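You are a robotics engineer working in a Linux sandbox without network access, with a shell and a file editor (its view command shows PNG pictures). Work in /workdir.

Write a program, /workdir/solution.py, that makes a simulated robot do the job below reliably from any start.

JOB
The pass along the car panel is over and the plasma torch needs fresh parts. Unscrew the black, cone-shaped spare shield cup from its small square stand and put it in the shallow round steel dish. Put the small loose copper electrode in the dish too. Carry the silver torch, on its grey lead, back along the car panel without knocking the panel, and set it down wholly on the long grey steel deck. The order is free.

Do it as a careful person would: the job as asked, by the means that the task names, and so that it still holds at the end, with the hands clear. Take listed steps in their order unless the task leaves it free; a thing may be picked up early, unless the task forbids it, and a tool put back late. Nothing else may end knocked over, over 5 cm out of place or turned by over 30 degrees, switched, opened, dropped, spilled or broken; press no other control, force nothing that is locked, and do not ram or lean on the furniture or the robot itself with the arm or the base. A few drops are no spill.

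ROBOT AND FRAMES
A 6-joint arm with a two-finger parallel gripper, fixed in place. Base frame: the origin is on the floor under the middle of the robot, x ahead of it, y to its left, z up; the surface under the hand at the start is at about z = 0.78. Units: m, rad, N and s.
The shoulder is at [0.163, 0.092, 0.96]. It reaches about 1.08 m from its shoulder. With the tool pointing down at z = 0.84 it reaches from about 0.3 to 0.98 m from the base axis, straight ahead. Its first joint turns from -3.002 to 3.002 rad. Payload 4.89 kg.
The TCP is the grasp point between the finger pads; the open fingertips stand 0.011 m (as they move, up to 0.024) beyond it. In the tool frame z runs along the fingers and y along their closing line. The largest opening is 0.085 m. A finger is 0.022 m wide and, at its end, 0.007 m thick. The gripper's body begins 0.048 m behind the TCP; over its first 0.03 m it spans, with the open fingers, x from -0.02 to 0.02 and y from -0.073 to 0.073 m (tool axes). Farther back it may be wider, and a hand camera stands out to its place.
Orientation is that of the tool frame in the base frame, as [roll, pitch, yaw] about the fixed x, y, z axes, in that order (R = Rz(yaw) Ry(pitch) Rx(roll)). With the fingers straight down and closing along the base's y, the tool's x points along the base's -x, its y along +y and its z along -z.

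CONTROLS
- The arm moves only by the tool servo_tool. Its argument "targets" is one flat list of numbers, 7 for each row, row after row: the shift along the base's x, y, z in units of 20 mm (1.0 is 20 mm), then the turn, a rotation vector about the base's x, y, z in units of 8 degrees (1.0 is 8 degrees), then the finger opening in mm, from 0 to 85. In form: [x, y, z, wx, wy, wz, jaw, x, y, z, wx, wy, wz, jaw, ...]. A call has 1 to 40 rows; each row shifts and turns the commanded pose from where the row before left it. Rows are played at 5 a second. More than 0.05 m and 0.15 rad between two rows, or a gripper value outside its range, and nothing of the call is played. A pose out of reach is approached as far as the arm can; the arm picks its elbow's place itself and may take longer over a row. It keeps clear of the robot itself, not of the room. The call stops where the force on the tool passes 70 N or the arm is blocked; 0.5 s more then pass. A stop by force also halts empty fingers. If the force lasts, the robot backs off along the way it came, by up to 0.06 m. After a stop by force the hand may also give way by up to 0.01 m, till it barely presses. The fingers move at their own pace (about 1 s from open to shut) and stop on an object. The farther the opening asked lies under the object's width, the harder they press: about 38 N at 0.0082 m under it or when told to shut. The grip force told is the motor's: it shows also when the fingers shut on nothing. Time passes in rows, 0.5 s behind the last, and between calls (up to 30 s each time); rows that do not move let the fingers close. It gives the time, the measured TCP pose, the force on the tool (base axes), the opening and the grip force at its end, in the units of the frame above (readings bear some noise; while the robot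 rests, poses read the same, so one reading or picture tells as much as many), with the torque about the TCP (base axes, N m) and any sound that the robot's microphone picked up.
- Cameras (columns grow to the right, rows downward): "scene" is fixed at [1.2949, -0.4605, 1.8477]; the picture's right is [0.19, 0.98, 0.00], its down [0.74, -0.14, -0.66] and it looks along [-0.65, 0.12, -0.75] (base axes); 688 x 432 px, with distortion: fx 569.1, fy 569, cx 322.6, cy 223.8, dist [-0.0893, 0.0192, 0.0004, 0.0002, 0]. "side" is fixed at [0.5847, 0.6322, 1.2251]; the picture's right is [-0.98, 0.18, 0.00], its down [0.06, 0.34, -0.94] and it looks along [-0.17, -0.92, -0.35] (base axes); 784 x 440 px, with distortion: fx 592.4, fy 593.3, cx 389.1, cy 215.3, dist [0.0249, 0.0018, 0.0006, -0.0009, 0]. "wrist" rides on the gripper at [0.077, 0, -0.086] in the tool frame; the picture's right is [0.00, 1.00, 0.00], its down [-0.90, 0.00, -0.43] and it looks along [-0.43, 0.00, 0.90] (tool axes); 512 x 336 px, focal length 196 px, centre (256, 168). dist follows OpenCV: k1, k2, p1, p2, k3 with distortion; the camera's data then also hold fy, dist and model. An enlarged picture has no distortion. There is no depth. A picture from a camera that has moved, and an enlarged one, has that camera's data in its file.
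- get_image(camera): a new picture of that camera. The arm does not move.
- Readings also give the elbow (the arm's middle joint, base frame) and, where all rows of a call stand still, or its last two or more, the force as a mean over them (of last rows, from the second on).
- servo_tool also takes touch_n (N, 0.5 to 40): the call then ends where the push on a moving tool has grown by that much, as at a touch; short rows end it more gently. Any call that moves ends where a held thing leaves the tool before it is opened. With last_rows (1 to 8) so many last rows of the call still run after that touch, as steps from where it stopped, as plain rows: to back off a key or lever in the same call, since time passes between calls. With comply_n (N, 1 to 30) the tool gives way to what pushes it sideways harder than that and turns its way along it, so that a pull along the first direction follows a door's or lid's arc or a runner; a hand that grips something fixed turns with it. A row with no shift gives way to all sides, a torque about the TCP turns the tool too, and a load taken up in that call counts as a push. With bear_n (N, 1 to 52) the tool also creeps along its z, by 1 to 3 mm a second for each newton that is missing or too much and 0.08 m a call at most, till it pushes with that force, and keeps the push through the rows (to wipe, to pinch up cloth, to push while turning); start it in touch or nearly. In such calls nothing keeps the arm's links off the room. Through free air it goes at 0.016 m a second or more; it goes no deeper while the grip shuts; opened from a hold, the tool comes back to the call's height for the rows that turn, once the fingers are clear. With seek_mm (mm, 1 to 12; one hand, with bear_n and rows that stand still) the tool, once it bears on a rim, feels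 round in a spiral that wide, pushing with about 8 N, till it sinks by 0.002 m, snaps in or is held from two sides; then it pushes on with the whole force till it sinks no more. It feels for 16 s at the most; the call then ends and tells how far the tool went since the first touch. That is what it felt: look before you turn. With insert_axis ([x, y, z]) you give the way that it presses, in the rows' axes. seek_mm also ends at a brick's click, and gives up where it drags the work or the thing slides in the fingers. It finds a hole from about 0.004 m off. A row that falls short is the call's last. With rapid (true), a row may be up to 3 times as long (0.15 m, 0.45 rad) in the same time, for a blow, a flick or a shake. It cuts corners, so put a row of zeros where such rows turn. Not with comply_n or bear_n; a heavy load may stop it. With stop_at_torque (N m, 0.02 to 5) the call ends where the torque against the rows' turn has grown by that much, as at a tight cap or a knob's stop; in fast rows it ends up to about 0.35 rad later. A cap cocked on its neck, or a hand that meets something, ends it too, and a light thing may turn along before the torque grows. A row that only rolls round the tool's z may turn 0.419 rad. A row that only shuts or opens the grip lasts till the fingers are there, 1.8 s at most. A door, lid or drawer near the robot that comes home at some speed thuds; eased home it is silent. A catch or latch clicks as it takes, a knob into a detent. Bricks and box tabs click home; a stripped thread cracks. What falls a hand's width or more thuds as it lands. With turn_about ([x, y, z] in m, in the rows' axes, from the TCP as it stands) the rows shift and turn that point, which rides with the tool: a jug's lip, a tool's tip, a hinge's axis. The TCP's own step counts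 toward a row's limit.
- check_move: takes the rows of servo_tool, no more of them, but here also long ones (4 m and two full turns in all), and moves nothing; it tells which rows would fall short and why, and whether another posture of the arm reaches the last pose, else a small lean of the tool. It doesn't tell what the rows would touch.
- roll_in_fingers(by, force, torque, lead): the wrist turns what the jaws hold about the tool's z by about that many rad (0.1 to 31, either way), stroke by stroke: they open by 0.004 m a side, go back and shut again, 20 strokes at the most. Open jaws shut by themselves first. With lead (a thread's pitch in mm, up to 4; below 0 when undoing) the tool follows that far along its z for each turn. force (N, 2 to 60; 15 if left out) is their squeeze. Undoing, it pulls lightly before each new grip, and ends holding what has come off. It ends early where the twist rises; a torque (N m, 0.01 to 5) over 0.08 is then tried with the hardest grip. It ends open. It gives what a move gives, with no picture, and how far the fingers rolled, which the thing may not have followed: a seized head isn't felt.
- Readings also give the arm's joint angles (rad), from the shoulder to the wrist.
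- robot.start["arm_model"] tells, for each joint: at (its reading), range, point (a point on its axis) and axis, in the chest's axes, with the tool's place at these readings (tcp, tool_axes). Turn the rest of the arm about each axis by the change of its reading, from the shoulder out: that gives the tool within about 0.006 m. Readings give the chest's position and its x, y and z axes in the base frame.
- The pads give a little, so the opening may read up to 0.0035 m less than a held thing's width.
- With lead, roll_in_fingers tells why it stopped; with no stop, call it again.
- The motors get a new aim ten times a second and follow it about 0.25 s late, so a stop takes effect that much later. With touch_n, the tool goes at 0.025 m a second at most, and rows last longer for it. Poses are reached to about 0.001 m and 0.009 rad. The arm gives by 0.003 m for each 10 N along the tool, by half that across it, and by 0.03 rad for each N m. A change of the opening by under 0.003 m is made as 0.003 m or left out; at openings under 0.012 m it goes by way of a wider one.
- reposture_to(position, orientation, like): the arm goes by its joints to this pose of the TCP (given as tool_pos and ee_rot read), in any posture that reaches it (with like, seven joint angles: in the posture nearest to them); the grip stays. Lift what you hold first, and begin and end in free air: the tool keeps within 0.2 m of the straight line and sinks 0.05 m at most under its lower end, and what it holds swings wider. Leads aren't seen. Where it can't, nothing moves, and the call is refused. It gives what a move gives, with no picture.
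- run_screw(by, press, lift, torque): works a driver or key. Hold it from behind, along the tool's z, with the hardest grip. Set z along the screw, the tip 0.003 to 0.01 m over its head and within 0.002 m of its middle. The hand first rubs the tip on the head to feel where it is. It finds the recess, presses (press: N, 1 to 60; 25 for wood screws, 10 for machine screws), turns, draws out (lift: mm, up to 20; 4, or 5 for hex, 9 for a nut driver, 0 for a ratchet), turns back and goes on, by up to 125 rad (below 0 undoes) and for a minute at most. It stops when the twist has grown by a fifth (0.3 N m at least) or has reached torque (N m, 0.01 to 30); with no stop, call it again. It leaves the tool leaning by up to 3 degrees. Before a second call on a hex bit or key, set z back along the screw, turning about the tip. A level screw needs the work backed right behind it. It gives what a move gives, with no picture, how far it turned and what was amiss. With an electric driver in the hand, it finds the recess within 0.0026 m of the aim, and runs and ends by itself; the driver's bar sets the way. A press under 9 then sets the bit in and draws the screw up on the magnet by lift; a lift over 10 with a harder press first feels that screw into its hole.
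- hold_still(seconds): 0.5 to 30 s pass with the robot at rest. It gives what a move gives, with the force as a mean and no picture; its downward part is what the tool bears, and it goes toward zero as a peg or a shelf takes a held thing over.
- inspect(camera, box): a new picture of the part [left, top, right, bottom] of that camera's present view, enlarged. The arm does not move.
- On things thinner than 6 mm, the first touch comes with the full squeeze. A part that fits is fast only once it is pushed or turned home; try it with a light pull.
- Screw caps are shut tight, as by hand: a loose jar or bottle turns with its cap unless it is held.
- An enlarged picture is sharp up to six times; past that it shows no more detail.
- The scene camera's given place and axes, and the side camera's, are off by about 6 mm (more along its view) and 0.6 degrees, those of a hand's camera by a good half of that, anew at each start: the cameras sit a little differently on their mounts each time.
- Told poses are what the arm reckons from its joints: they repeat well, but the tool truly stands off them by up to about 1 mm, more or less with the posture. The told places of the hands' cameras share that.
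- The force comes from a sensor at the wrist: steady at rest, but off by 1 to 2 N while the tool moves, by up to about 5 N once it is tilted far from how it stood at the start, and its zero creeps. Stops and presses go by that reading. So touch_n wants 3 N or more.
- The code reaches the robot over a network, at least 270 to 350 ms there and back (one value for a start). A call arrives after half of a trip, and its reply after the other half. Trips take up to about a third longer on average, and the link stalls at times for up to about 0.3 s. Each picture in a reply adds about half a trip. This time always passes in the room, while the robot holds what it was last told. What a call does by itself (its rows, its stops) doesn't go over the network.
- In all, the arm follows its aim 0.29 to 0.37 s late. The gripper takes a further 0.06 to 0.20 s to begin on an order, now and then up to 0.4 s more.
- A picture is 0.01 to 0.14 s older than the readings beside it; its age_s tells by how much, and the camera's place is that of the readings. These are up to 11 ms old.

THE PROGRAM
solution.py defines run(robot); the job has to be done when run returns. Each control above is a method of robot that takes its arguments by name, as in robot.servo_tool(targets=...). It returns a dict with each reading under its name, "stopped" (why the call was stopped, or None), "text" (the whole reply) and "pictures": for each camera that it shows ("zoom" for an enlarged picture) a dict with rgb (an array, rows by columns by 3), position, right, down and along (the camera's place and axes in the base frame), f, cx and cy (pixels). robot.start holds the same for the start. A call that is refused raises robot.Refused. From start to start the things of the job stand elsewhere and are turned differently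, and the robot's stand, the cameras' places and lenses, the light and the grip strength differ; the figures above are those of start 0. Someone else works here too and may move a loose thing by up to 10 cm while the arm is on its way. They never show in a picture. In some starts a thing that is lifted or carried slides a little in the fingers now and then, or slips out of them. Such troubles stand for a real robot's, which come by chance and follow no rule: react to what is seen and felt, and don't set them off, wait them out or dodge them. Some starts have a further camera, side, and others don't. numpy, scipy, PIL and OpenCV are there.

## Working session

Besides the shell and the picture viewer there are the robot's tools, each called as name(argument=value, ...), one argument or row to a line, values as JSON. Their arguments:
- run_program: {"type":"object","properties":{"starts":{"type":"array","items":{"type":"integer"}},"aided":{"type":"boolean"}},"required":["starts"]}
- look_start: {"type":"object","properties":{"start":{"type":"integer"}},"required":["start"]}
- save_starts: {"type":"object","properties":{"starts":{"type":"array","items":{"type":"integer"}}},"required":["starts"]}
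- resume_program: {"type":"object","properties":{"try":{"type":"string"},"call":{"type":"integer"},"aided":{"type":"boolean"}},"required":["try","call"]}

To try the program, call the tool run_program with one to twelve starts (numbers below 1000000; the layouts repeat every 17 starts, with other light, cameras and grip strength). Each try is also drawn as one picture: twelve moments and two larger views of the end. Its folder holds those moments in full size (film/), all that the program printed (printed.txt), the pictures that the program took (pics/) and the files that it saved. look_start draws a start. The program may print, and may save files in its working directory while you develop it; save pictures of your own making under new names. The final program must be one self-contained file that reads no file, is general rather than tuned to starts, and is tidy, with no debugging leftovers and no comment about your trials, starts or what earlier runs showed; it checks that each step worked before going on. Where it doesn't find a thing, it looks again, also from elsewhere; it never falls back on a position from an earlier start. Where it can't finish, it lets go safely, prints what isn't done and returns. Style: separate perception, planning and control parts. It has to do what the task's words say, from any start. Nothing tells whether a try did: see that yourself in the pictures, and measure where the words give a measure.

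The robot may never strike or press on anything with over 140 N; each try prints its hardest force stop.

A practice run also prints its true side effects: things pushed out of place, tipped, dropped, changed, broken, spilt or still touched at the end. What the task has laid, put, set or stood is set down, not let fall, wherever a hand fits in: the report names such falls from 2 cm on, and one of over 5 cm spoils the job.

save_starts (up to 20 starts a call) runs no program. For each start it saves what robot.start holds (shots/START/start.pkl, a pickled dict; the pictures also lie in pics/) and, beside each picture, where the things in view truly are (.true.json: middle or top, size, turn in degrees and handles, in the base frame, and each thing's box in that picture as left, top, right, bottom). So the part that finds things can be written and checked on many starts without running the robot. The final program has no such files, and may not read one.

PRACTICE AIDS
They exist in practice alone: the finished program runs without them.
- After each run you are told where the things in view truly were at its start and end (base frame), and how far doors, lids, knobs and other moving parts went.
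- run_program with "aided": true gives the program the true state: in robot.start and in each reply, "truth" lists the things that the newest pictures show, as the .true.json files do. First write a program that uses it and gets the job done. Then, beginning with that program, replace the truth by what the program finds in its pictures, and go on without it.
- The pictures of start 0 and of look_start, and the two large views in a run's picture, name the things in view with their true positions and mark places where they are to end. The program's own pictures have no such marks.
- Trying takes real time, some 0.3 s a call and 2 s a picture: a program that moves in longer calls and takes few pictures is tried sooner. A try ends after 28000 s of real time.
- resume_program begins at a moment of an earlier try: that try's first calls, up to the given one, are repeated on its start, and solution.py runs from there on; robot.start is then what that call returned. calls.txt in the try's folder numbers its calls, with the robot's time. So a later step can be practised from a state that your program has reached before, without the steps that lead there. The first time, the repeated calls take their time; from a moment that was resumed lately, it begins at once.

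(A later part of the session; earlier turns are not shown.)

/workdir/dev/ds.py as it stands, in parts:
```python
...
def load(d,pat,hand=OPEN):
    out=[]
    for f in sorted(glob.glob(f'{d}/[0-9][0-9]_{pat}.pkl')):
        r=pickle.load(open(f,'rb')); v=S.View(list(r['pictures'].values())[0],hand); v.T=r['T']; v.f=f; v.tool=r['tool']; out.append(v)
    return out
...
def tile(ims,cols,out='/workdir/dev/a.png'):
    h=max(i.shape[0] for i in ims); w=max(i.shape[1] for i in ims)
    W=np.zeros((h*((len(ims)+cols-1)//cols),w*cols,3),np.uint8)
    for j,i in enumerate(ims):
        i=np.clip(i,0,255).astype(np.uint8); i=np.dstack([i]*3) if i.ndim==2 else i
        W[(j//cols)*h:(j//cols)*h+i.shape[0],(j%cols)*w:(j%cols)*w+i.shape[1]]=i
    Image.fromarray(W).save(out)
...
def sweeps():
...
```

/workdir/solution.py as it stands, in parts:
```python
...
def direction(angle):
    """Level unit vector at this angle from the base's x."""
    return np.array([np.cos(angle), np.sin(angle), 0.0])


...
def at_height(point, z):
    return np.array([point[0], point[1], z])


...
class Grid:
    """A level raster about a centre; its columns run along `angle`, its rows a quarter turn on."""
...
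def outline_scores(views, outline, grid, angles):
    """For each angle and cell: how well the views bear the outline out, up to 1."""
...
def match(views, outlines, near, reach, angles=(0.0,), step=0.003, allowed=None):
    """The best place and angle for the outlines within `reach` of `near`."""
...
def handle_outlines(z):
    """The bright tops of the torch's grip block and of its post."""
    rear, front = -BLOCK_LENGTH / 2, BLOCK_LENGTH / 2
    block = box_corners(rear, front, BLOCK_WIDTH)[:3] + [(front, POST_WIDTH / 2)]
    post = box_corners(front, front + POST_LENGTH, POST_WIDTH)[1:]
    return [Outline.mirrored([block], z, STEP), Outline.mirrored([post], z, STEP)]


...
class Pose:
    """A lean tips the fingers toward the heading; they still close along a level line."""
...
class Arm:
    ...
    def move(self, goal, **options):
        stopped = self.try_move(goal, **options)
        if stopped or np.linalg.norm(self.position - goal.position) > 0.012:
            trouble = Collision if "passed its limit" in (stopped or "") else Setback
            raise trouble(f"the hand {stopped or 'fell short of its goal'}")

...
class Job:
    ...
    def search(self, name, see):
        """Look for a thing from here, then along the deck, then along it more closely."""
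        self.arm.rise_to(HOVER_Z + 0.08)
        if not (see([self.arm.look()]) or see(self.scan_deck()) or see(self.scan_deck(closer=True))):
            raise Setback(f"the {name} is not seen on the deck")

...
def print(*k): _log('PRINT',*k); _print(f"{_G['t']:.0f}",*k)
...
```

run_program(
  starts=[5,22,7,9,26,27,28,29,30,31,32,33],
  aided=true,
)

```text
start 5: the program ran to its end; ended at 326 s after 136 calls; force stops 0; side effects: none; picture: runs/015_start5/film.png
truly, at the start (base frame, m): left cup stand middle [0.671, -0.204, 0.797], turned 135.0 degrees; spare shield cup middle [0.671, -0.204, 0.84], turned 135.0 degrees; steel parts dish middle [0.678, -0.042, 0.801], turned 135.0 degrees; spare electrode middle [0.918, -0.239, 0.785], turned 179.0 degrees; plasma torch middle [0.298, -0.636, 0.871], turned 133.0 degrees; steel deck top [1.138, -0.502, 0.78], turned 135.0 degrees; tape measure middle [0.618, 0.033, 0.813], turned -145.0 degrees
truly, at the end (base frame, m): left cup stand middle [0.67, -0.204, 0.797], turned 136.0 degrees; spare shield cup middle [0.667, -0.028, 0.831], turned 10.0 degrees; steel parts dish middle [0.678, -0.042, 0.801], turned 135.0 degrees; spare electrode middle [0.679, -0.084, 0.799], turned 179.0 degrees; plasma torch middle [0.822, -0.222, 0.872], turned 123.0 degrees; steel deck top [1.138, -0.502, 0.78], turned 135.0 degrees; tape measure middle [0.618, 0.033, 0.813], turned -145.0 degrees; shield cup middle [0.917, -0.161, 0.81], turned 123.0 degrees
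truly, parts that move: near right strap turns from 0 (shut) to 50 (open) degrees: -0 at the start, -0 to -0 on the way, -0 at the end
326 Cup and electrode are in the dish, the torch is on the deck.

start 22: the program ran to its end; ended at 320 s after 136 calls; force stops 0; side effects: none; picture: runs/015_start22/film.png
truly, at the start (base frame, m): left cup stand middle [0.671, -0.204, 0.797], turned 135.0 degrees; spare shield cup middle [0.671, -0.204, 0.84], turned 135.0 degrees; steel parts dish middle [0.678, -0.042, 0.801], turned 135.0 degrees; spare electrode middle [0.918, -0.239, 0.785], turned 179.0 degrees; plasma torch middle [0.298, -0.636, 0.871], turned 133.0 degrees; steel deck top [1.138, -0.502, 0.78], turned 135.0 degrees; tape measure middle [0.618, 0.033, 0.813], turned -145.0 degrees
truly, at the end (base frame, m): left cup stand middle [0.671, -0.205, 0.797], turned 135.0 degrees; spare shield cup middle [0.679, -0.03, 0.831], turned -21.0 degrees; steel parts dish middle [0.678, -0.042, 0.801], turned 135.0 degrees; spare electrode middle [0.675, -0.077, 0.799], turned 178.0 degrees; plasma torch middle [0.822, -0.222, 0.872], turned 123.0 degrees; steel deck top [1.138, -0.502, 0.78], turned 135.0 degrees; tape measure middle [0.618, 0.033, 0.813], turned -145.0 degrees; shield cup middle [0.918, -0.162, 0.81], turned 123.0 degrees
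truly, parts that move: near right strap turns from 0 (shut) to 50 (open) degrees: -0 at the start, -0 to -0 on the way, -0 at the end
320 Cup and electrode are in the dish, the torch is on the deck.

start 7: the program ran to its end; ended at 364 s after 164 calls; force stops 0; side effects: none; picture: runs/015_start7/film.png
truly, at the start (base frame, m): left cup stand middle [0.528, -0.18, 0.797], turned 135.0 degrees; spare shield cup middle [0.528, -0.18, 0.84], turned 135.0 degrees; steel parts dish middle [0.702, 0.053, 0.801], turned 33.0 degrees; spare electrode middle [0.608, -0.149, 0.785], turned 49.0 degrees; plasma torch middle [0.227, -0.636, 0.871], turned 133.0 degrees; tape measure middle [0.474, 0.057, 0.813], turned -145.0 degrees
truly, at the end (base frame, m): left cup stand middle [0.528, -0.179, 0.797], turned 135.0 degrees; spare shield cup middle [0.696, 0.064, 0.831], turned 41.0 degrees; steel parts dish middle [0.702, 0.053, 0.801], turned 33.0 degrees; spare electrode middle [0.747, 0.04, 0.799], turned 77.0 degrees; plasma torch middle [0.757, -0.219, 0.872], turned 123.0 degrees; steel deck top [1.068, -0.502, 0.78], turned 135.0 degrees; shield cup middle [0.853, -0.159, 0.81], turned 123.0 degrees; tape measure middle [0.474, 0.057, 0.813], turned -145.0 degrees
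truly, parts that move: near right strap turns from 0 (shut) to 50 (open) degrees: -0 at the start, -0 to -0 on the way, -0 at the end
74 While trying to put the electrode in the dish: the hand stopped in row 5: the held thing left the tool; the commanded pose is now the measured one.
112 While trying to put the electrode in the dish: the electrode met something above the dish's floor.
364 Cup and electrode are in the dish, the torch is on the deck.

start 9: the program ran to its end; ended at 318 s after 132 calls; force stops 0; side effects: none; picture: runs/015_start9/film.png
truly, at the start (base frame, m): left cup stand middle [0.681, -0.144, 0.797], turned 135.0 degrees; spare shield cup middle [0.681, -0.144, 0.84], turned 135.0 degrees; steel parts dish middle [0.688, 0.019, 0.801], turned 135.0 degrees; spare electrode middle [0.879, 0.029, 0.785], turned -160.0 degrees; plasma torch middle [0.298, -0.565, 0.871], turned 133.0 degrees; steel deck top [1.138, -0.431, 0.78], turned 135.0 degrees; shield cup middle [0.379, -0.488, 0.809], turned 133.0 degrees
truly, at the end (base frame, m): left cup stand middle [0.682, -0.143, 0.797], turned 135.0 degrees; spare shield cup middle [0.675, 0.041, 0.831], turned -6.0 degrees; steel parts dish middle [0.688, 0.019, 0.801], turned 135.0 degrees; spare electrode middle [0.705, -0.022, 0.799], turned -160.0 degrees; plasma torch middle [0.833, -0.149, 0.872], turned 122.0 degrees; steel deck top [1.138, -0.431, 0.78], turned 135.0 degrees; tape measure middle [0.628, 0.094, 0.813], turned -145.0 degrees; shield cup middle [0.93, -0.091, 0.81], turned 122.0 degrees
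truly, parts that move: near right strap turns from 0 (shut) to 50 (open) degrees: -0 at the start, -0 to -0 on the way, -0 at the end
318 Cup and electrode are in the dish, the torch is on the deck.

start 26: the program ran to its end; ended at 307 s after 134 calls; force stops 0; side effects: none; picture: runs/015_start26/film.png
truly, at the start (base frame, m): left cup stand middle [0.681, -0.144, 0.797], turned 135.0 degrees; spare shield cup middle [0.681, -0.144, 0.84], turned 135.0 degrees; steel parts dish middle [0.688, 0.019, 0.801], turned 135.0 degrees; spare electrode middle [0.879, 0.029, 0.785], turned -160.0 degrees; plasma torch middle [0.298, -0.565, 0.871], turned 133.0 degrees; steel deck top [1.138, -0.431, 0.78], turned 135.0 degrees; tape measure middle [0.628, 0.094, 0.813], turned -145.0 degrees; near right strap nut middle [0.598, -0.394, 0.812], turned 135.0 degrees; near right strap middle [0.625, -0.395, 0.805], turned to -0.0 degrees (shut 0.0, open 50.0)
truly, at the end (base frame, m): left cup stand middle [0.68, -0.144, 0.797], turned 137.0 degrees; spare shield cup middle [0.687, 0.035, 0.831], turned -6.0 degrees; steel parts dish middle [0.688, 0.019, 0.801], turned 135.0 degrees; spare electrode middle [0.696, -0.014, 0.799], turned -160.0 degrees; plasma torch middle [0.828, -0.152, 0.872], turned 122.0 degrees; steel deck top [1.138, -0.431, 0.78], turned 135.0 degrees; tape measure middle [0.628, 0.094, 0.813], turned -145.0 degrees; shield cup middle [0.925, -0.094, 0.81], turned 122.0 degrees
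truly, parts that move: near right strap turns from 0 (shut) to 50 (open) degrees: -0 at the start, -0 to -0 on the way, -0 at the end
306 Cup and electrode are in the dish, the torch is on the deck.

start 27: the program ran to its end; ended at 303 s after 133 calls; force stops 0; side effects: none; picture: runs/015_start27/film.png
truly, at the start (base frame, m): left cup stand middle [0.574, -0.133, 0.797], turned 135.0 degrees; spare shield cup middle [0.574, -0.133, 0.84], turned 135.0 degrees; steel parts dish middle [0.581, 0.03, 0.801], turned 135.0 degrees; spare electrode middle [0.774, 0.048, 0.785], turned 162.0 degrees; plasma torch middle [0.227, -0.636, 0.871], turned 133.0 degrees; steel deck top [1.068, -0.502, 0.78], turned 135.0 degrees; tape measure middle [0.521, 0.104, 0.813], turned -145.0 degrees
truly, at the end (base frame, m): left cup stand middle [0.574, -0.133, 0.797], turned 135.0 degrees; spare shield cup middle [0.577, 0.013, 0.831], turned -35.0 degrees; steel parts dish middle [0.581, 0.03, 0.801], turned 135.0 degrees; spare electrode middle [0.593, 0.066, 0.799], turned 162.0 degrees; plasma torch middle [0.762, -0.218, 0.872], turned 123.0 degrees; steel deck top [1.068, -0.502, 0.78], turned 135.0 degrees; tape measure middle [0.521, 0.104, 0.813], turned -145.0 degrees; shield cup middle [0.858, -0.159, 0.81], turned 123.0 degrees
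truly, parts that move: near right strap turns from 0 (shut) to 50 (open) degrees: -0 at the start, -0 to -0 on the way, -0 at the end
303 Cup and electrode are in the dish, the torch is on the deck.

start 28: the program ran to its end; ended at 195 s after 137 calls; force stops 0; side effects: none; picture: runs/015_start28/film.png
truly, at the start (base frame, m): left cup stand middle [0.747, -0.03, 0.797], turned 135.0 degrees; spare shield cup middle [0.747, -0.03, 0.84], turned 135.0 degrees; steel parts dish middle [0.754, 0.132, 0.801], turned 135.0 degrees; spare electrode middle [0.873, -0.203, 0.785], turned -98.0 degrees; plasma torch middle [0.333, -0.6, 0.871], turned 133.0 degrees; steel deck top [1.174, -0.467, 0.78], turned 135.0 degrees; tape measure middle [0.694, 0.207, 0.813], turned -145.0 degrees
truly, at the end (base frame, m): left cup stand middle [0.747, -0.03, 0.797], turned 135.0 degrees; spare shield cup middle [0.747, -0.03, 0.84], turned 135.0 degrees; steel parts dish middle [0.754, 0.132, 0.801], turned 135.0 degrees; spare electrode middle [0.873, -0.203, 0.785], turned -98.0 degrees; plasma torch middle [0.333, -0.6, 0.871], turned 133.0 degrees; steel deck top [1.174, -0.467, 0.78], turned 135.0 degrees
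truly, parts that move: near right strap turns from 0 (shut) to 50 (open) degrees: -0 at the start, -0 to -0 on the way, -0 at the end
s goal.
123 Could not draw back: the hand fell short of its goal
124 While trying to set the torch on the deck: the hand fell short of its goal.
127 Could not draw back: the hand fell short of its goal
128 While trying to set the torch on the deck: the hand fell short of its goal.
131 Could not draw back: the hand fell short of its goal
133 While trying to put the electrode in the dish: the hand fell short of its goal.
135 Could not draw back: the hand fell short of its goal
137 While trying to put the electrode in the dish: the hand fell short of its goal.
140 Could not draw back: the hand fell short of its goal
142 While trying to put the electrode in the dish: the hand fell short of its goal.
144 Could not draw back: the hand fell short of its goal
146 While trying to put the electrode in the dish: the hand fell short of its goal.
149 Could not draw back: the hand fell short of its goal
150 While trying to put the electrode in the dish: the hand fell short of its goal.
153 Could not draw back: the hand fell short of its goal
155 While trying to put the cup in the dish: the hand fell short of its goal.
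158 Could not draw back: the hand fell short of its goal
159 While trying to put the cup in the dish: the hand fell short of its goal.
162 Could not draw back: the hand fell short of its goal
164 While trying to put the cup in the dish: the hand fell short of its goal.
167 Could not draw back: the hand fell short of its goal
168 While trying to put the cup in the dish: the hand fell short of its goal.
171 Could not draw back: the hand fell short of its goal
173 While trying to put the cup in the dish: the hand fell short of its goal.
176 Could not draw back: the hand fell short of its goal
177 While trying to set the torch on the deck: the hand fell short of its goal.
180 Could not draw back: the hand fell short of its goal
181 While trying to set the torch on the deck: the hand fell short of its goal.
184 Could not draw back: the hand fell short of its goal
185 While trying to set the torch on the deck: the hand fell short of its goal.
188 Could not draw back: the hand fell short of its goal
189 While trying to set the torch on the deck: the hand fell short of its goal.
191 Could not draw back: the hand fell short of its goal
193 While trying to set the torch on the deck: the hand fell short of its goal.
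195 Could not draw back: the hand fell short of its goal
195 Not done: put the electrode in the dish; put the cup in the dish; set the torch on the deck

start 29: the program ran to its end; ended at 308 s after 130 calls; force stops 0; side effects: none; picture: runs/015_start29/film.png
truly, at the start (base frame, m): left cup stand middle [0.646, -0.179, 0.797], turned 135.0 degrees; spare shield cup middle [0.646, -0.179, 0.84], turned 135.0 degrees; steel parts dish middle [0.653, -0.016, 0.801], turned 135.0 degrees; spare electrode middle [0.782, -0.03, 0.785], turned 95.0 degrees; plasma torch middle [0.298, -0.636, 0.871], turned 133.0 degrees; steel deck top [1.138, -0.502, 0.78], turned 135.0 degrees; tape measure middle [0.592, 0.058, 0.813], turned -145.0 degrees
truly, at the end (base frame, m): left cup stand middle [0.645, -0.179, 0.797], turned 135.0 degrees; spare shield cup middle [0.636, -0.018, 0.831], turned -110.0 degrees; steel parts dish middle [0.653, -0.016, 0.801], turned 135.0 degrees; spare electrode middle [0.691, -0.013, 0.799], turned 96.0 degrees; plasma torch middle [0.836, -0.222, 0.872], turned 122.0 degrees; steel deck top [1.138, -0.502, 0.78], turned 135.0 degrees; tape measure middle [0.592, 0.058, 0.813], turned -145.0 degrees; shield cup middle [0.933, -0.164, 0.81], turned 122.0 degrees
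truly, parts that move: near right strap turns from 0 (shut) to 50 (open) degrees: -0 at the start, -0 to -0 on the way, -0 at the end
308 Cup and electrode are in the dish, the torch is on the deck.

start 30: the program ran to its end; ended at 323 s after 134 calls; force stops 0; side effects: none; picture: runs/015_start30/film.png
truly, at the start (base frame, m): left cup stand middle [0.58, -0.184, 0.797], turned 135.0 degrees; spare shield cup middle [0.58, -0.184, 0.84], turned 135.0 degrees; steel parts dish middle [0.641, -0.02, 0.801], turned 51.0 degrees; spare electrode middle [0.82, -0.109, 0.785], turned 118.0 degrees; plasma torch middle [0.227, -0.636, 0.871], turned 133.0 degrees; steel deck top [1.068, -0.502, 0.78], turned 135.0 degrees; near right strap nut middle [0.527, -0.465, 0.812], turned 135.0 degrees; near right strap middle [0.554, -0.466, 0.805], turned to -0.0 degrees (shut 0.0, open 50.0); tape measure middle [0.527, 0.053, 0.813], turned -145.0 degrees
truly, at the end (base frame, m): left cup stand middle [0.58, -0.184, 0.797], turned 136.0 degrees; spare shield cup middle [0.625, -0.031, 0.831], turned -65.0 degrees; steel parts dish middle [0.641, -0.02, 0.801], turned 51.0 degrees; spare electrode middle [0.673, 0.001, 0.799], turned 119.0 degrees; plasma torch middle [0.758, -0.224, 0.872], turned 123.0 degrees; steel deck top [1.068, -0.502, 0.78], turned 135.0 degrees; tape measure middle [0.527, 0.053, 0.813], turned -145.0 degrees; shield cup middle [0.854, -0.165, 0.81], turned 123.0 degrees
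truly, parts that move: near right strap turns from 0 (shut) to 50 (open) degrees: -0 at the start, -0 to -0 on the way, -0 at the end
323 Cup and electrode are in the dish, the torch is on the deck.

start 31: the program ran to its end; ended at 314 s after 136 calls; force stops 0; side effects: none; picture: runs/015_start31/film.png
truly, at the start (base frame, m): left cup stand middle [0.71, 0.003, 0.797], turned 135.0 degrees; spare shield cup middle [0.71, 0.003, 0.84], turned 135.0 degrees; steel parts dish middle [0.757, 0.149, 0.801], turned -138.0 degrees; spare electrode middle [0.935, 0.025, 0.785], turned -12.0 degrees; plasma torch middle [0.298, -0.565, 0.871], turned 133.0 degrees; steel deck top [1.138, -0.431, 0.78], turned 135.0 degrees; near right strap nut middle [0.598, -0.394, 0.812], turned 135.0 degrees; shield cup middle [0.379, -0.488, 0.809], turned 133.0 degrees; near right strap middle [0.625, -0.395, 0.805], turned to -0.0 degrees (shut 0.0, open 50.0)
truly, at the end (base frame, m): left cup stand middle [0.71, 0.002, 0.797], turned 136.0 degrees; spare shield cup middle [0.744, 0.13, 0.831], turned -65.0 degrees; steel parts dish middle [0.757, 0.149, 0.801], turned -138.0 degrees; spare electrode middle [0.768, 0.178, 0.799], turned -26.0 degrees; plasma torch middle [0.82, -0.156, 0.872], turned 123.0 degrees; steel deck top [1.138, -0.431, 0.78], turned 135.0 degrees; tape measure middle [0.657, 0.24, 0.813], turned -145.0 degrees; shield cup middle [0.916, -0.097, 0.81], turned 123.0 degrees
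truly, parts that move: near right strap turns from 0 (shut) to 50 (open) degrees: -0 at the start, -0 to -0 on the way, -0 at the end
313 Cup and electrode are in the dish, the torch is on the deck.

start 32: the program ran to its end; ended at 324 s after 140 calls; force stops 0; side effects: none; picture: runs/015_start32/film.png
truly, at the start (base frame, m): left cup stand middle [0.689, -0.152, 0.797], turned 135.0 degrees; spare shield cup middle [0.689, -0.152, 0.84], turned 135.0 degrees; steel parts dish middle [0.697, 0.011, 0.801], turned 135.0 degrees; spare electrode middle [0.842, -0.028, 0.785], turned -104.0 degrees; plasma torch middle [0.333, -0.6, 0.871], turned 133.0 degrees; shield cup middle [0.415, -0.523, 0.809], turned 133.0 degrees; near right strap nut middle [0.633, -0.429, 0.812], turned 135.0 degrees; near right strap middle [0.66, -0.43, 0.805], turned to -0.0 degrees (shut 0.0, open 50.0)
truly, at the end (base frame, m): left cup stand middle [0.689, -0.151, 0.797], turned 135.0 degrees; spare shield cup middle [0.678, 0.011, 0.831], turned -111.0 degrees; steel parts dish middle [0.697, 0.011, 0.801], turned 135.0 degrees; spare electrode middle [0.728, 0.01, 0.799], turned -88.0 degrees; plasma torch middle [0.873, -0.187, 0.872], turned 121.0 degrees; steel deck top [1.174, -0.467, 0.78], turned 135.0 degrees; tape measure middle [0.636, 0.085, 0.813], turned -145.0 degrees; shield cup middle [0.971, -0.131, 0.81], turned 121.0 degrees
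truly, parts that move: near right strap turns from 0 (shut) to 50 (open) degrees: -0 at the start, -0 to -0 on the way, -0 at the end
324 Cup and electrode are in the dish, the torch is on the deck.

start 33: the program ran to its end; ended at 321 s after 148 calls; force stops 0; side effects: none; picture: runs/015_start33/film.png
truly, at the start (base frame, m): left cup stand middle [0.648, -0.129, 0.797], turned 135.0 degrees; spare shield cup middle [0.648, -0.129, 0.84], turned 135.0 degrees; steel parts dish middle [0.73, 0.071, 0.801], turned -124.0 degrees; spare electrode middle [0.608, 0.02, 0.785], turned 82.0 degrees; plasma torch middle [0.298, -0.636, 0.871], turned 133.0 degrees; steel deck top [1.138, -0.502, 0.78], turned 135.0 degrees; tape measure middle [0.595, 0.108, 0.813], turned -145.0 degrees; near right strap nut middle [0.598, -0.465, 0.812], turned 135.0 degrees; near right strap middle [0.625, -0.466, 0.805], turned to -0.0 degrees (shut 0.0, open 50.0)
truly, at the end (base frame, m): left cup stand middle [0.649, -0.129, 0.797], turned 136.0 degrees; spare shield cup middle [0.714, 0.077, 0.831], turned 39.0 degrees; steel parts dish middle [0.73, 0.071, 0.801], turned -124.0 degrees; spare electrode middle [0.769, 0.067, 0.799], turned 82.0 degrees; plasma torch middle [0.828, -0.217, 0.872], turned 123.0 degrees; steel deck top [1.138, -0.502, 0.78], turned 135.0 degrees; tape measure middle [0.595, 0.108, 0.813], turned -145.0 degrees; shield cup middle [0.923, -0.157, 0.81], turned 123.0 degrees
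truly, parts that move: near right strap turns from 0 (shut) to 50 (open) degrees: -0 at the start, -0 to -0 on the way, -0 at the end
320 Cup and electrode are in the dish, the torch is on the deck.
```

```bash
cd /workdir && cut -c1-230 runs/015_start28/log.txt | sed -n 12,36p; echo; sed -n '/move_electrode/,/move_cup/p' runs/015_start7/log.txt | cut -c1-200; echo;  sed -n '/move_electrode/,/put_in/p' runs/015_start5/log.txt | cut -c1-200; sed -n '/move_electrode/,/search/p' runs/014_start5/log.txt | head -14| cut -c1-200
```

```text
  21.2    pic 5 get_image
  25.1    . 3  (-0.029,0.174,1.2197) h-165 [0.3, -0.2, -0.3] tz 0.0 gap 0.0852 0.1 
  27.3    . 6  (-0.165,0.231,1.2209) h-150 [0.8, -0.4, -0.5] tz 0.02 gap 0.0852 0.1 
  27.3    pic 6 get_image
  31.0    . 11  (0.087,0.085,1.2199) h-180 [0.3, -0.3, -0.3] tz 0.01 gap 0.0852 0.1 
  31.0    pic 7 get_image
  34.2    . 9  (0.217,-0.119,1.2194) h155 [0.6, -0.2, -0.3] tz -0.01 gap 0.0852 0.1 
  34.2    pic 8 get_image
  37.4    . 9  (0.248,-0.360,1.2206) h130 [0.4, 0.1, 0.2] tz -0.01 gap 0.0852 0.0 
  37.4    pic 9 get_image
  40.2    . 7  (0.198,-0.547,1.2199) h110 [0.6, -0.2, -0.4] tz 0.02 gap 0.0852 0.1 
  40.2    pic 10 get_image
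  43.1    . 7  (0.086,-0.707,1.2194) h90 [0.3, -0.4, 0.1] tz 0.0 gap 0.0852 0.1 
  43.1    pic 11 get_image
  43.1   fit_deck_edges (-0.018,0.185,0.0000) -44.5 1.4s
  43.1   find_torch (0.346,-0.525,0.0000) a44 s0.40 err5.0 [true (0.350,-0.500,0.8710) y133.0 t90] 15.3s
  63.8    . 32  (0.107,-0.646,1.2198) h100 [0.2, -0.4, 0.1] tz 0.01 gap 0.0852 0.1 ['out of reach, approached as far as the arm can: row 3 (row 3: the arm ']
  63.8 PRINT While trying to survey the work place: the hand fell short of its goal.
  63.8 let_go
  65.4    . 3  (0.107,-0.646,1.2197) h100 [0.18, -0.32, 0.22] tz 0.01 gap 0.0852 0.1 
  66.7    . 4  (0.107,-0.646,1.2197) h100 [0.3, -0.4, 0.3] tz 0.0 gap 0.0852 0.0 ['out of reach, approached as far as the arm can: row 1 (row 1: the arm ']
  66.7 PRINT Could not draw back: the hand fell short of its goal
  66.7 move_electrode
  66.7 search dish
  66.7    pic 12 get_image

  45.0 move_electrode
  45.0   plan_electrode_grasp (0.273,0.110,0.8055) h116 0.0s
  52.3    . 15  (0.273,0.110,1.1404) h116 [-0.5, 0.3, 0.1] tz 0.0 gap 0.0852 0.1 
  55.0    . 8  (0.273,0.111,0.9193) h116 [-0.6, 0.1, 0.9] tz -0.01 gap 0.0852 0.0 
  55.0    pic 8 inspect
  55.0   find_electrode (0.271,0.111,0.7860) a-42 s0.98 err5.0 [true (0.275,0.114,0.7850) y49.0 t2] 0.0s
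  55.0   plan_electrode_grasp (0.271,0.111,0.8055) h158 0.0s
  57.8    . 6  (0.272,0.111,0.9194) h158 [-1.4, -0.1, 0.1] tz 0.01 gap 0.0404 0.1 
  62.3    . 4 {'touch_n': 6} (0.271,0.110,0.8308) h158 [-0.8, 0.4, 0.7] tz -0.03 gap 0.0404 0.0 
  62.3    pic 9 inspect
  62.3   find_electrode (0.276,0.110,0.7860) a-40 s0.95 err4.7 [true (0.275,0.114,0.7850) y49.0 t2] 0.0s
  64.9    . 1 {'touch_n': 5} (0.276,0.111,0.8051) h158 [-0.8, 0.4, 0.1] tz -0.03 gap 0.0404 0.0 
  67.1    . 3  (0.277,0.109,0.8053) h158 [-0.83, 0.23, -0.18] tz 0.0 gap 0.0128 26.6 
  67.1 put_in_dish
  67.1   plan_drop (0.235,0.339,0.8185) h158 0.0s
  69.9    . 9  (0.276,0.110,0.8745) h158 [-0.5, 0.3, -0.9] tz -0.04 gap 0.0128 26.5 
  71.9    . 5  (0.269,0.159,0.8751) h158 [-0.6, 0.0, -0.1] tz -0.02 gap 0.0128 26.6 
  74.0    . 5  (0.262,0.209,0.8604) h158 [-1.0, -0.1, -0.5] tz 0.0 gap 0.0 18.1 ['stopped in row 5: the held thing left the tool; the commanded pose is ']
  74.0 PRINT While trying to put the electrode in the dish: the hand stopped in row 5: the held thing left the tool; the commanded pose is now the measured one.
  74.0 let_go
  75.8    . 3  (0.262,0.209,0.8603) h158 [-0.96, -0.04, -0.24] tz 0.0 gap 0.016 0.1 
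  77.6    . 4  (0.261,0.209,0.9204) h158 [-1.1, 0.0, 0.0] tz -0.03 gap 0.016 0.1 
  80.2    . 3  (0.261,0.209,0.9202) h158 [-0.86, -0.01, -0.12] tz -0.03 gap 0.0852 0.1 
  80.2 move_electrode
  80.2 search electrode
  81.8    . 3  (0.262,0.209,1.0005) h158 [-0.9, 0.0, -0.3] tz -0.02 gap 0.0852 0.0 
  81.8    pic 10 get_image
  81.8   find_electrode (0.211,0.175,0.7860) a-18 s0.98 err6.6 [true (0.214,0.181,0.7850) y74.0 t2] 0.0s
  81.8   plan_electrode_grasp (0.211,0.175,0.8055) h162 0.0s
  84.0    . 3  (0.211,0.175,0.9998) h162 [-0.2, 0.2, 0.1] tz 0.0 gap 0.0852 0.1 
  85.6    . 3  (0.211,0.175,0.9202) h162 [-0.9, 0.3, 0.6] tz -0.01 gap 0.0852 0.2 
  85.6    pic 11 inspect
  85.6   find_electrode (0.213,0.177,0.7860) a-16 s1.00 err4.8 [true (0.214,0.181,0.7850) y74.0 t2] 0.0s
  85.6   plan_electrode_grasp (0.213,0.177,0.8055) h164 0.0s
  88.0    . 1  (0.213,0.176,0.9205) h164 [-1.3, 0.2, 0.1] tz -0.01 gap 0.04 0.2 
  92.5    . 4 {'touch_n': 6} (0.213,0.177,0.8310) h164 [-1.2, 0.0, 1.2] tz 0.01 gap 0.04 0.0 
  92.5    pic 12 inspect
  92.5   find_electrode (0.215,0.177,0.7860) a-16 s0.95 err4.1 [true (0.214,0.181,0.7850) y74.0 t2] 0.0s
  95.1    . 1 {'touch_n': 5} (0.215,0.178,0.8047) h164 [-1.3, 0.2, 0.6] tz -0.01 gap 0.04 0.2 
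  97.3    . 3  (0.215,0.178,0.8048) h164 [-0.9, 0.02, 0.8] tz -0.01 gap 0.0124 27.3 
  97.3 put_in_dish
  97.3   plan_drop (0.234,0.342,0.8185) h164 0.0s
  99.7    . 7  (0.214,0.178,0.8610) h164 [-1.0, 0.1, -0.3] tz -0.04 gap 0.0124 26.7 
 101.8    . 5  (0.222,0.227,0.8606) h164 [-1.4, 0.1, 0.0] tz -0.01 gap 0.0124 26.8 
 103.8    . 5  (0.231,0.276,0.8603) h164 [-0.6, 0.3, -0.3] tz -0.02 gap 0.0124 26.6 
 105.8    . 5  (0.238,0.326,0.8602) h164 [-1.2, 0.6, 0.3] tz -0.01 gap 0.0124 26.5 
 107.2    . 2  (0.242,0.346,0.8609) h163 [-1.1, 0.2, 0.3] tz -0.03 gap 0.0124 26.7 
 107.2    pic 13 get_image
 107.2   find_dish (0.198,0.316,0.0000) a0 s0.51 err7.3 [true (0.199,0.324,0.8010) y33.0 t0] 0.0s
 107.2   plan_drop (0.230,0.333,0.8185) h163 0.0s
 109.1    . 2  (0.230,0.334,0.8606) h163 [-0.6, 0.9, 0.1] tz -0.01 gap 0.0124 26.5 
 111.6    . 17 {'touch_n': 4} (0.230,0.334,0.8357) h163 [-0.5, 0.2, 0.6] tz -0.03 gap 0.0 21.5 ['stopped in row 9: the held thing left the tool; the commanded pose is ']
 111.6 PRINT While trying to put the electrode in the dish: the electrode met something above the dish's floor.
 111.6 let_go
 113.6    . 3  (0.230,0.334,0.8356) h163 [-0.59, 0.32, 0.67] tz -0.02 gap 0.016 0.1 
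 115.8    . 6  (0.230,0.334,0.9209) h163 [-0.7, 0.2, -0.1] tz -0.04 gap 0.016 0.0 
 118.4    . 3  (0.230,0.334,0.9208) h163 [-0.71, 0.26, -0.08] tz -0.04 gap 0.0852 0.1 
 118.4 move_electrode
 118.4 search electrode
 120.0    . 3  (0.229,0.334,0.9998) h163 [-0.8, 0.5, 0.1] tz -0.02 gap 0.0852 0.1 
 120.0    pic 14 get_image
 120.0   find_electrode (0.243,0.344,0.7990) a-13 s0.99 err3.8 [true (0.240,0.346,0.7990) y77.0 t120] 0.0s
 120.0 check_dish
 121.7    . 1  (0.234,0.335,0.9999) h163 [-1.5, 0.6, 0.0] tz -0.04 gap 0.0848 0.0 
 123.1    . 2  (0.233,0.336,0.9601) h163 [-0.9, 0.6, 1.3] tz -0.02 gap 0.0848 0.1 
 123.1    pic 15 get_image
 123.1   find_dish (0.198,0.321,0.0000) a0 s0.61 err3.1 [true (0.199,0.324,0.8010) y33.0 t0] 0.0s
 123.1    pic 16 inspect
 123.1   find_electrode (0.242,0.343,0.7990) a-10 s0.97 err3.9 [true (0.240,0.346,0.7990) y77.0 t120] 0.0s
 123.1 move_cup

  48.0 move_electrode
  48.0   plan_electrode_grasp (0.505,0.213,0.8055) h91 0.0s
  55.6    . 18  (0.436,0.175,1.1402) h91 [0.0, 0.0, 0.0] tz 0.03 gap 0.0851 0.0 
  58.4    . 9  (0.505,0.214,0.9199) h91 [0.4, 0.3, 0.1] tz 0.04 gap 0.0851 0.0 
  58.4    pic 8 inspect
  58.4   find_electrode (0.505,0.222,0.7860) a89 s0.93 err3.5 [true (0.508,0.220,0.7850) y179.0 t2] 0.0s
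  58.4   plan_electrode_grasp (0.505,0.222,0.8055) h89 0.0s
  60.8    . 1  (0.506,0.221,0.9198) h89 [0.0, -0.4, 0.2] tz 0.01 gap 0.0403 0.1 
  65.3    . 4 {'touch_n': 6} (0.505,0.222,0.8302) h89 [0.1, 0.0, 0.1] tz 0.05 gap 0.0403 0.1 
  65.3    pic 9 inspect
  65.3   find_electrode (0.504,0.223,0.7860) a88 s0.94 err4.7 [true (0.508,0.220,0.7850) y179.0 t2] 0.0s
  67.9    . 1 {'touch_n': 5} (0.504,0.223,0.8050) h89 [0.0, 0.0, 0.2] tz 0.04 gap 0.0403 0.0 
  70.3    . 3  (0.504,0.223,0.8053) h89 [0.09, 0.05, 0.24] tz 0.04 gap 0.0123 43.6 
  70.3 put_in_dish
  40.5 move_electrode
  40.5   plan_electrode_grasp (0.504,0.215,0.8055) h77 0.0s
  48.3    . 20  (0.435,0.177,1.1389) h77 [-0.2, 0.0, -0.1] tz 0.04 gap 0.0851 0.0 
  50.5    . 6  (0.503,0.216,0.9204) h77 [0.3, 0.3, 0.1] tz 0.02 gap 0.0851 0.0 
  50.5    pic 8 inspect
  50.5   find_electrode (0.506,0.222,0.7860) a88 s0.94 err3.4 [true (0.508,0.220,0.7850) y179.0 t2] 0.0s
  50.5   plan_electrode_grasp (0.506,0.222,0.8055) h88 0.0s
  53.0    . 2  (0.506,0.222,0.9206) h88 [-0.3, 0.1, 0.2] tz 0.03 gap 0.0403 0.1 
  57.6    . 3 {'touch_n': 6} (0.506,0.222,0.8306) h88 [0.1, 0.1, 0.4] tz 0.03 gap 0.0403 0.0 
  57.6    pic 9 inspect
  57.6   find_electrode None 0.0s
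  57.6 search electrode
  67.5 move_electrode
  67.5 PRINT While trying to put the electrode in the dish: the place is out of reach, or there is no room for the hand.
```

```bash
cd /workdir && ls runs/015_start28 | tail -8; head -20 runs/015_start28/calls.txt | cut -c1-300; cut -c1-200 runs/015_start28/log.txt | sed -n 1,12p; cd dev; python3 - <<'EOF'
from ds import *
vs=load('/workdir/runs/015_start28','p')[:11]
tile([cv2.resize(v.rgb,(384,252)) for v in vs],4)
EOF
```

```text
31_p.pkl
calls.txt
film
film.png
log.txt
pics
printed.txt
solution.py
1 1.3 s servo_tool
2 8.5 s servo_tool
3 8.8 s get_image
4 11.3 s servo_tool
5 11.6 s get_image
6 14.2 s servo_tool
7 14.6 s get_image
8 17.6 s servo_tool
9 17.9 s get_image
10 21.2 s servo_tool
11 21.5 s get_image
12 25.1 s servo_tool
13 27.3 s servo_tool
14 27.5 s get_image
15 31.0 s servo_tool
16 31.3 s get_image
17 34.2 s servo_tool
18 34.5 s get_image
19 37.4 s servo_tool
20 37.7 s get_image
   0.0 survey
   1.3    . 2  (-0.005,0.219,1.1500) h-180 [0.4, 0.1, -0.2] tz 0.0 gap 0.0852 0.1 
   8.5    . 31  (0.149,-0.631,1.1498) h100 [0.3, 0.3, -0.4] tz 0.01 gap 0.0852 0.0 
   8.5    pic 1 get_image
  11.3    . 7  (0.232,-0.456,1.1502) h120 [0.4, -0.4, 0.2] tz 0.0 gap 0.0852 0.0 
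  11.3    pic 2 get_image
  14.2    . 7  (0.248,-0.262,1.1500) h140 [0.2, -0.5, 0.2] tz 0.02 gap 0.0852 0.0 
  14.2    pic 3 get_image
  17.6    . 9  (0.175,-0.030,1.1499) h165 [0.7, -0.4, 0.0] tz 0.01 gap 0.0852 0.0 
  17.6    pic 4 get_image
  21.2    . 11  (-0.030,0.174,1.1498) h-165 [0.7, -0.4, 0.0] tz 0.01 gap 0.0852 0.1 
  21.2    pic 5 get_image
```

View /workdir/dev/a.png

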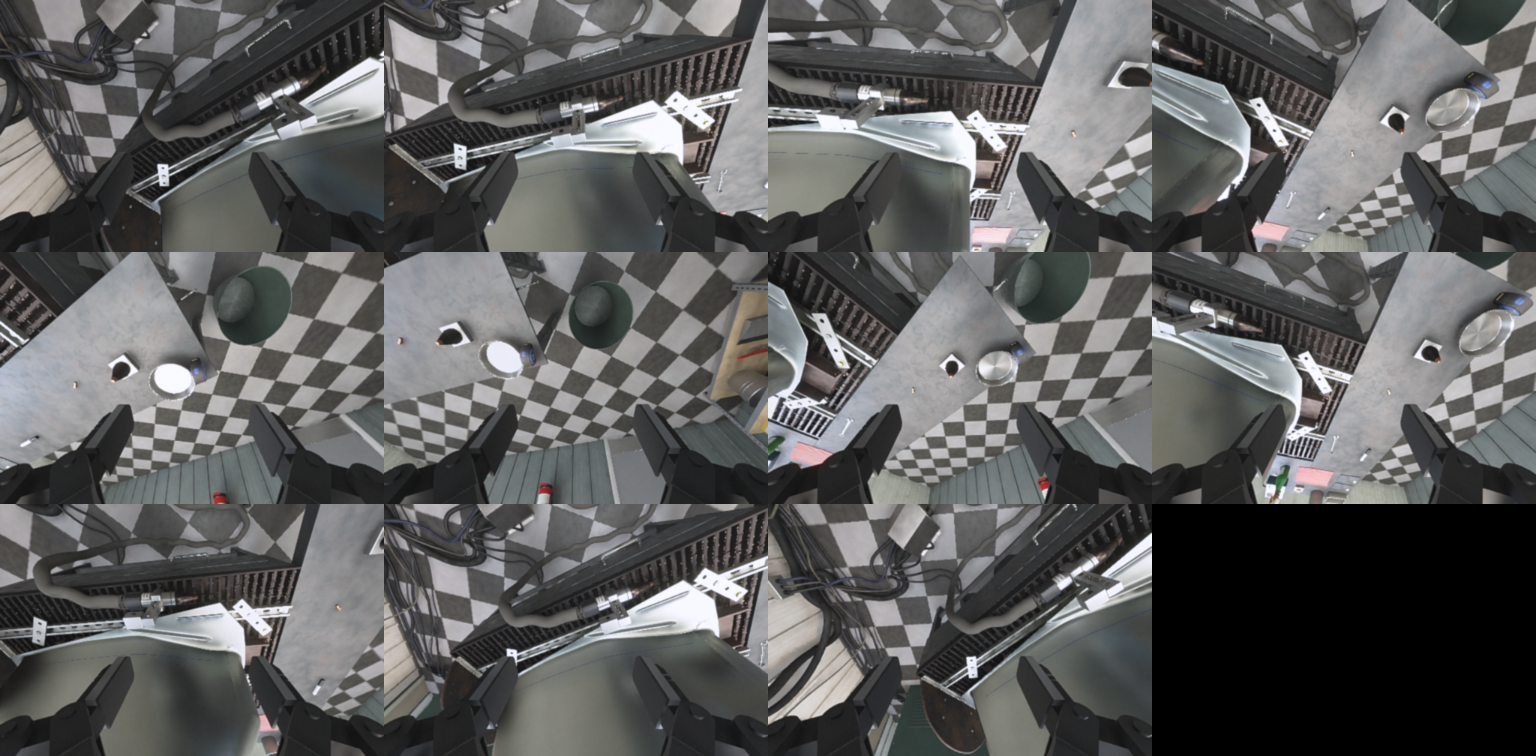

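```bash
cd /workdir && sed -n 24,31p runs/015_start28/calls.txt && cat src/[a-z]_*.py > solution.py && cat >> solution.py <<'EOF'


def run(robot):
    print(robot.start["text"])
    r = robot.check_move(targets=[0,0,1,0,0,0,85])
    print(r["text"])
    r = robot.check_move(targets=[0,1,0,0,0,0,85])
    print(r["text"])
    r = robot.check_move(targets=[1,0,0,0,0,0,85])
    print(r["text"])
EOF
```

```text
24 43.4 s get_image
25 63.8 s servo_tool
26 65.4 s servo_tool
27 66.7 s servo_tool
28 66.9 s get_image
29 68.4 s servo_tool
30 70.0 s servo_tool
31 71.2 s servo_tool
```

resume_program(
  try="runs/015_start28",
  call=25,
)

```text
start 28: the program ran to its end; ended at 65 s after 3 calls; force stops 0; side effects: none; picture: runs/016_start28/film.png
truly, at the start (base frame, m): left cup stand middle [0.747, -0.03, 0.797], turned 135.0 degrees; spare shield cup middle [0.747, -0.03, 0.84], turned 135.0 degrees; steel parts dish middle [0.754, 0.132, 0.801], turned 135.0 degrees; spare electrode middle [0.873, -0.203, 0.785], turned -98.0 degrees; plasma torch middle [0.333, -0.6, 0.871], turned 133.0 degrees; steel deck top [1.174, -0.467, 0.78], turned 135.0 degrees; tape measure middle [0.694, 0.207, 0.813], turned -145.0 degrees
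truly, at the end (base frame, m): left cup stand middle [0.747, -0.03, 0.797], turned 135.0 degrees; spare shield cup middle [0.747, -0.03, 0.84], turned 135.0 degrees; steel parts dish middle [0.754, 0.132, 0.801], turned 135.0 degrees; spare electrode middle [0.873, -0.203, 0.785], turned -98.0 degrees; plasma torch middle [0.333, -0.6, 0.871], turned 133.0 degrees; steel deck top [1.174, -0.467, 0.78], turned 135.0 degrees
truly, parts that move: near right strap turns from 0 (shut) to 50 (open) degrees: -0 at the start, -0 to -0 on the way, -0 at the end
time: 63.8
tool_pos: [0.0576, -0.5313, 1.2198]
ee_rot: [-3.135, 0.125, 1.74]
ft_force: [0.2, -0.4, 0.1]
ft_torque: [0.06, 0.02, 0.01]
finger_gap: 0.0852
grip_force: 0.0
joint angles: [-1.854, -0.007, 0.0, 1.415, 1.524, 1.522, -0.449]
elbow: [0.0681, 0.001, 1.385]
out of reach, approached as far as the arm can: row 3 (row 3: the arm would meet the robot's body; short by 0.018 m and 0.052 rad)
joints allow a turn about the tool's z of: [3.491, -2.618]
chest position: [0.0001, 0.0002, 0.96]
chest axes: [[1.0, 0.0001, 0.0], [-0.0001, 1.0, 0.0], [0.0, 0.0, 1.0]]
would fall short: row 1 (row 1: the arm would meet the robot's body; short by 0.02 m and 0.0 rad; another posture of the arm reaches the last pose)
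would fall short: row 1 (row 1: the arm would meet the robot's body; short by 0.02 m and 0.0 rad; another posture of the arm reaches the last pose)
every row is in reach
```

```bash
cd /workdir && cat src/[a-z]_*.py > solution.py && cat >> solution.py <<'EOF'


def run(robot):
    arm = Arm(robot)
    arm.move(Pose(np.array([0.56, 0, 1.15]), np.pi))
    for z in (1.12, 1.15, 1.22):
        out = []
        for az in (-95, -85, -75, -60, -45, -30, -15, 0, 20, 40):
            a = np.radians(az)
            rows, prev = [], arm.position
            pts = [at_height(0.66 * direction(a * s), z) for s in (0, .25, .5, .75, 1)] + [at_height(r * direction(a), z) for r in np.arange(0.64, 0.29, -0.02)]
            for i, p in enumerate(pts):
                rows += [*((p - prev) / 0.02), 0, 0, (az / 4 / 8 if 1 <= i <= 4 else 0), 85]; prev = p
            t = robot.check_move(targets=[float(x) for x in rows])["text"]
            import re
            m = re.search(r"row[s]? (\d+)", t)
            out.append(f"{az}:{np.hypot(*pts[int(m.group(1)) - 1][:2]):.2f}" if m and "short" in t else f"{az}:ok")
        print(z, *out)
EOF
cd dev; cat > t_torch9.py <<'EOF'
from ds import *
outs=S.handle_outlines(S.BLOCK_TOP_Z)+S.BARREL_OUTLINES
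for d,vs,o in sweeps():
    c=o+0.349*U-0.521*V; ang=np.radians([40,43,46])
    fit=S.match(vs,outs,c,0.014,ang,0.004)
    g=S.Grid(fit.centre,0.2,0.004)
    print(d[-12:],f'{fit.score:.2f}',[f"{S.outline_scores(vs,ol,g,[fit.angle])[0][g.middle[1],g.middle[0]]:.2f}" for ol in outs])
EOF
python3 t_torch9.py
```

```text
/011_start10 0.54 ['0.12', '0.51', '0.73', '0.71', '0.61']
/011_start11 0.64 ['0.69', '0.47', '0.75', '0.67', '0.62']
s/011_start3 0.66 ['0.51', '0.74', '0.76', '0.68', '0.60']
s/011_start4 0.62 ['0.54', '0.66', '0.74', '0.57', '0.59']
s/011_start5 0.59 ['0.54', '0.60', '0.70', '0.57', '0.52']
s/011_start6 0.65 ['0.78', '0.56', '0.70', '0.66', '0.56']
s/011_start9 0.60 ['0.41', '0.66', '0.76', '0.56', '0.63']
/012_start12 0.61 ['0.63', '0.63', '0.69', '0.50', '0.59']
/012_start13 0.56 ['0.13', '0.60', '0.78', '0.66', '0.62']
/012_start14 0.69 ['0.52', '0.79', '0.75', '0.70', '0.68']
/012_start15 0.62 ['0.68', '0.53', '0.70', '0.63', '0.56']
/012_start16 0.62 ['0.63', '0.60', '0.75', '0.69', '0.44']
/012_start17 0.56 ['0.10', '0.63', '0.73', '0.72', '0.61']
/012_start18 0.67 ['0.50', '0.81', '0.76', '0.67', '0.63']
/012_start19 0.53 ['0.14', '0.54', '0.77', '0.64', '0.55']
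/012_start20 0.67 ['0.62', '0.74', '0.77', '0.63', '0.60']
/012_start21 0.61 ['0.47', '0.72', '0.67', '0.62', '0.55']
/012_start25 0.52 ['0.09', '0.49', '0.77', '0.66', '0.60']
s/012_start7 0.49 ['0.03', '0.49', '0.78', '0.56', '0.60']
s/013_start0 0.62 ['0.43', '0.69', '0.72', '0.68', '0.57']
/013_start20 0.71 ['0.66', '0.79', '0.75', '0.67', '0.66']
s/013_start5 0.57 ['0.34', '0.61', '0.73', '0.62', '0.55']
s/013_start9 0.65 ['0.56', '0.68', '0.82', '0.63', '0.56']
s/014_start0 0.62 ['0.43', '0.69', '0.74', '0.69', '0.53']
/014_start16 0.61 ['0.36', '0.64', '0.74', '0.69', '0.60']
/014_start18 0.71 ['0.67', '0.79', '0.76', '0.69', '0.64']
/014_start19 0.61 ['0.43', '0.64', '0.74', '0.67', '0.56']
/014_start20 0.71 ['0.65', '0.78', '0.75', '0.69', '0.67']
/014_start22 0.60 ['0.44', '0.64', '0.70', '0.65', '0.59']
/014_start23 0.56 ['0.35', '0.52', '0.76', '0.60', '0.59']
/014_start24 0.66 ['0.42', '0.79', '0.73', '0.74', '0.63']
/014_start26 0.67 ['0.75', '0.76', '0.79', '0.43', '0.60']
s/014_start5 0.56 ['0.31', '0.61', '0.73', '0.62', '0.55']
s/014_start7 0.61 ['0.46', '0.76', '0.76', '0.49', '0.56']
s/014_start9 0.65 ['0.55', '0.70', '0.78', '0.63', '0.57']
/015_start22 0.61 ['0.55', '0.54', '0.77', '0.59', '0.60']
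/015_start26 0.66 ['0.75', '0.76', '0.76', '0.43', '0.61']
/015_start27 0.64 ['0.44', '0.78', '0.68', '0.67', '0.63']
/015_start28 0.52 ['0.61', '0.59', '0.77', '0.33', '0.33']
/015_start29 0.60 ['0.46', '0.61', '0.76', '0.57', '0.58']
/015_start30 0.65 ['0.43', '0.74', '0.75', '0.72', '0.62']
/015_start31 0.58 ['0.61', '0.69', '0.76', '0.30', '0.56']
/015_start32 0.62 ['0.72', '0.61', '0.72', '0.51', '0.56']
/015_start33 0.62 ['0.45', '0.58', '0.74', '0.70', '0.61']
s/015_start5 0.56 ['0.33', '0.60', '0.72', '0.63', '0.54']
s/015_start7 0.60 ['0.44', '0.75', '0.74', '0.48', '0.59']
s/015_start9 0.64 ['0.55', '0.69', '0.77', '0.63', '0.55']
```

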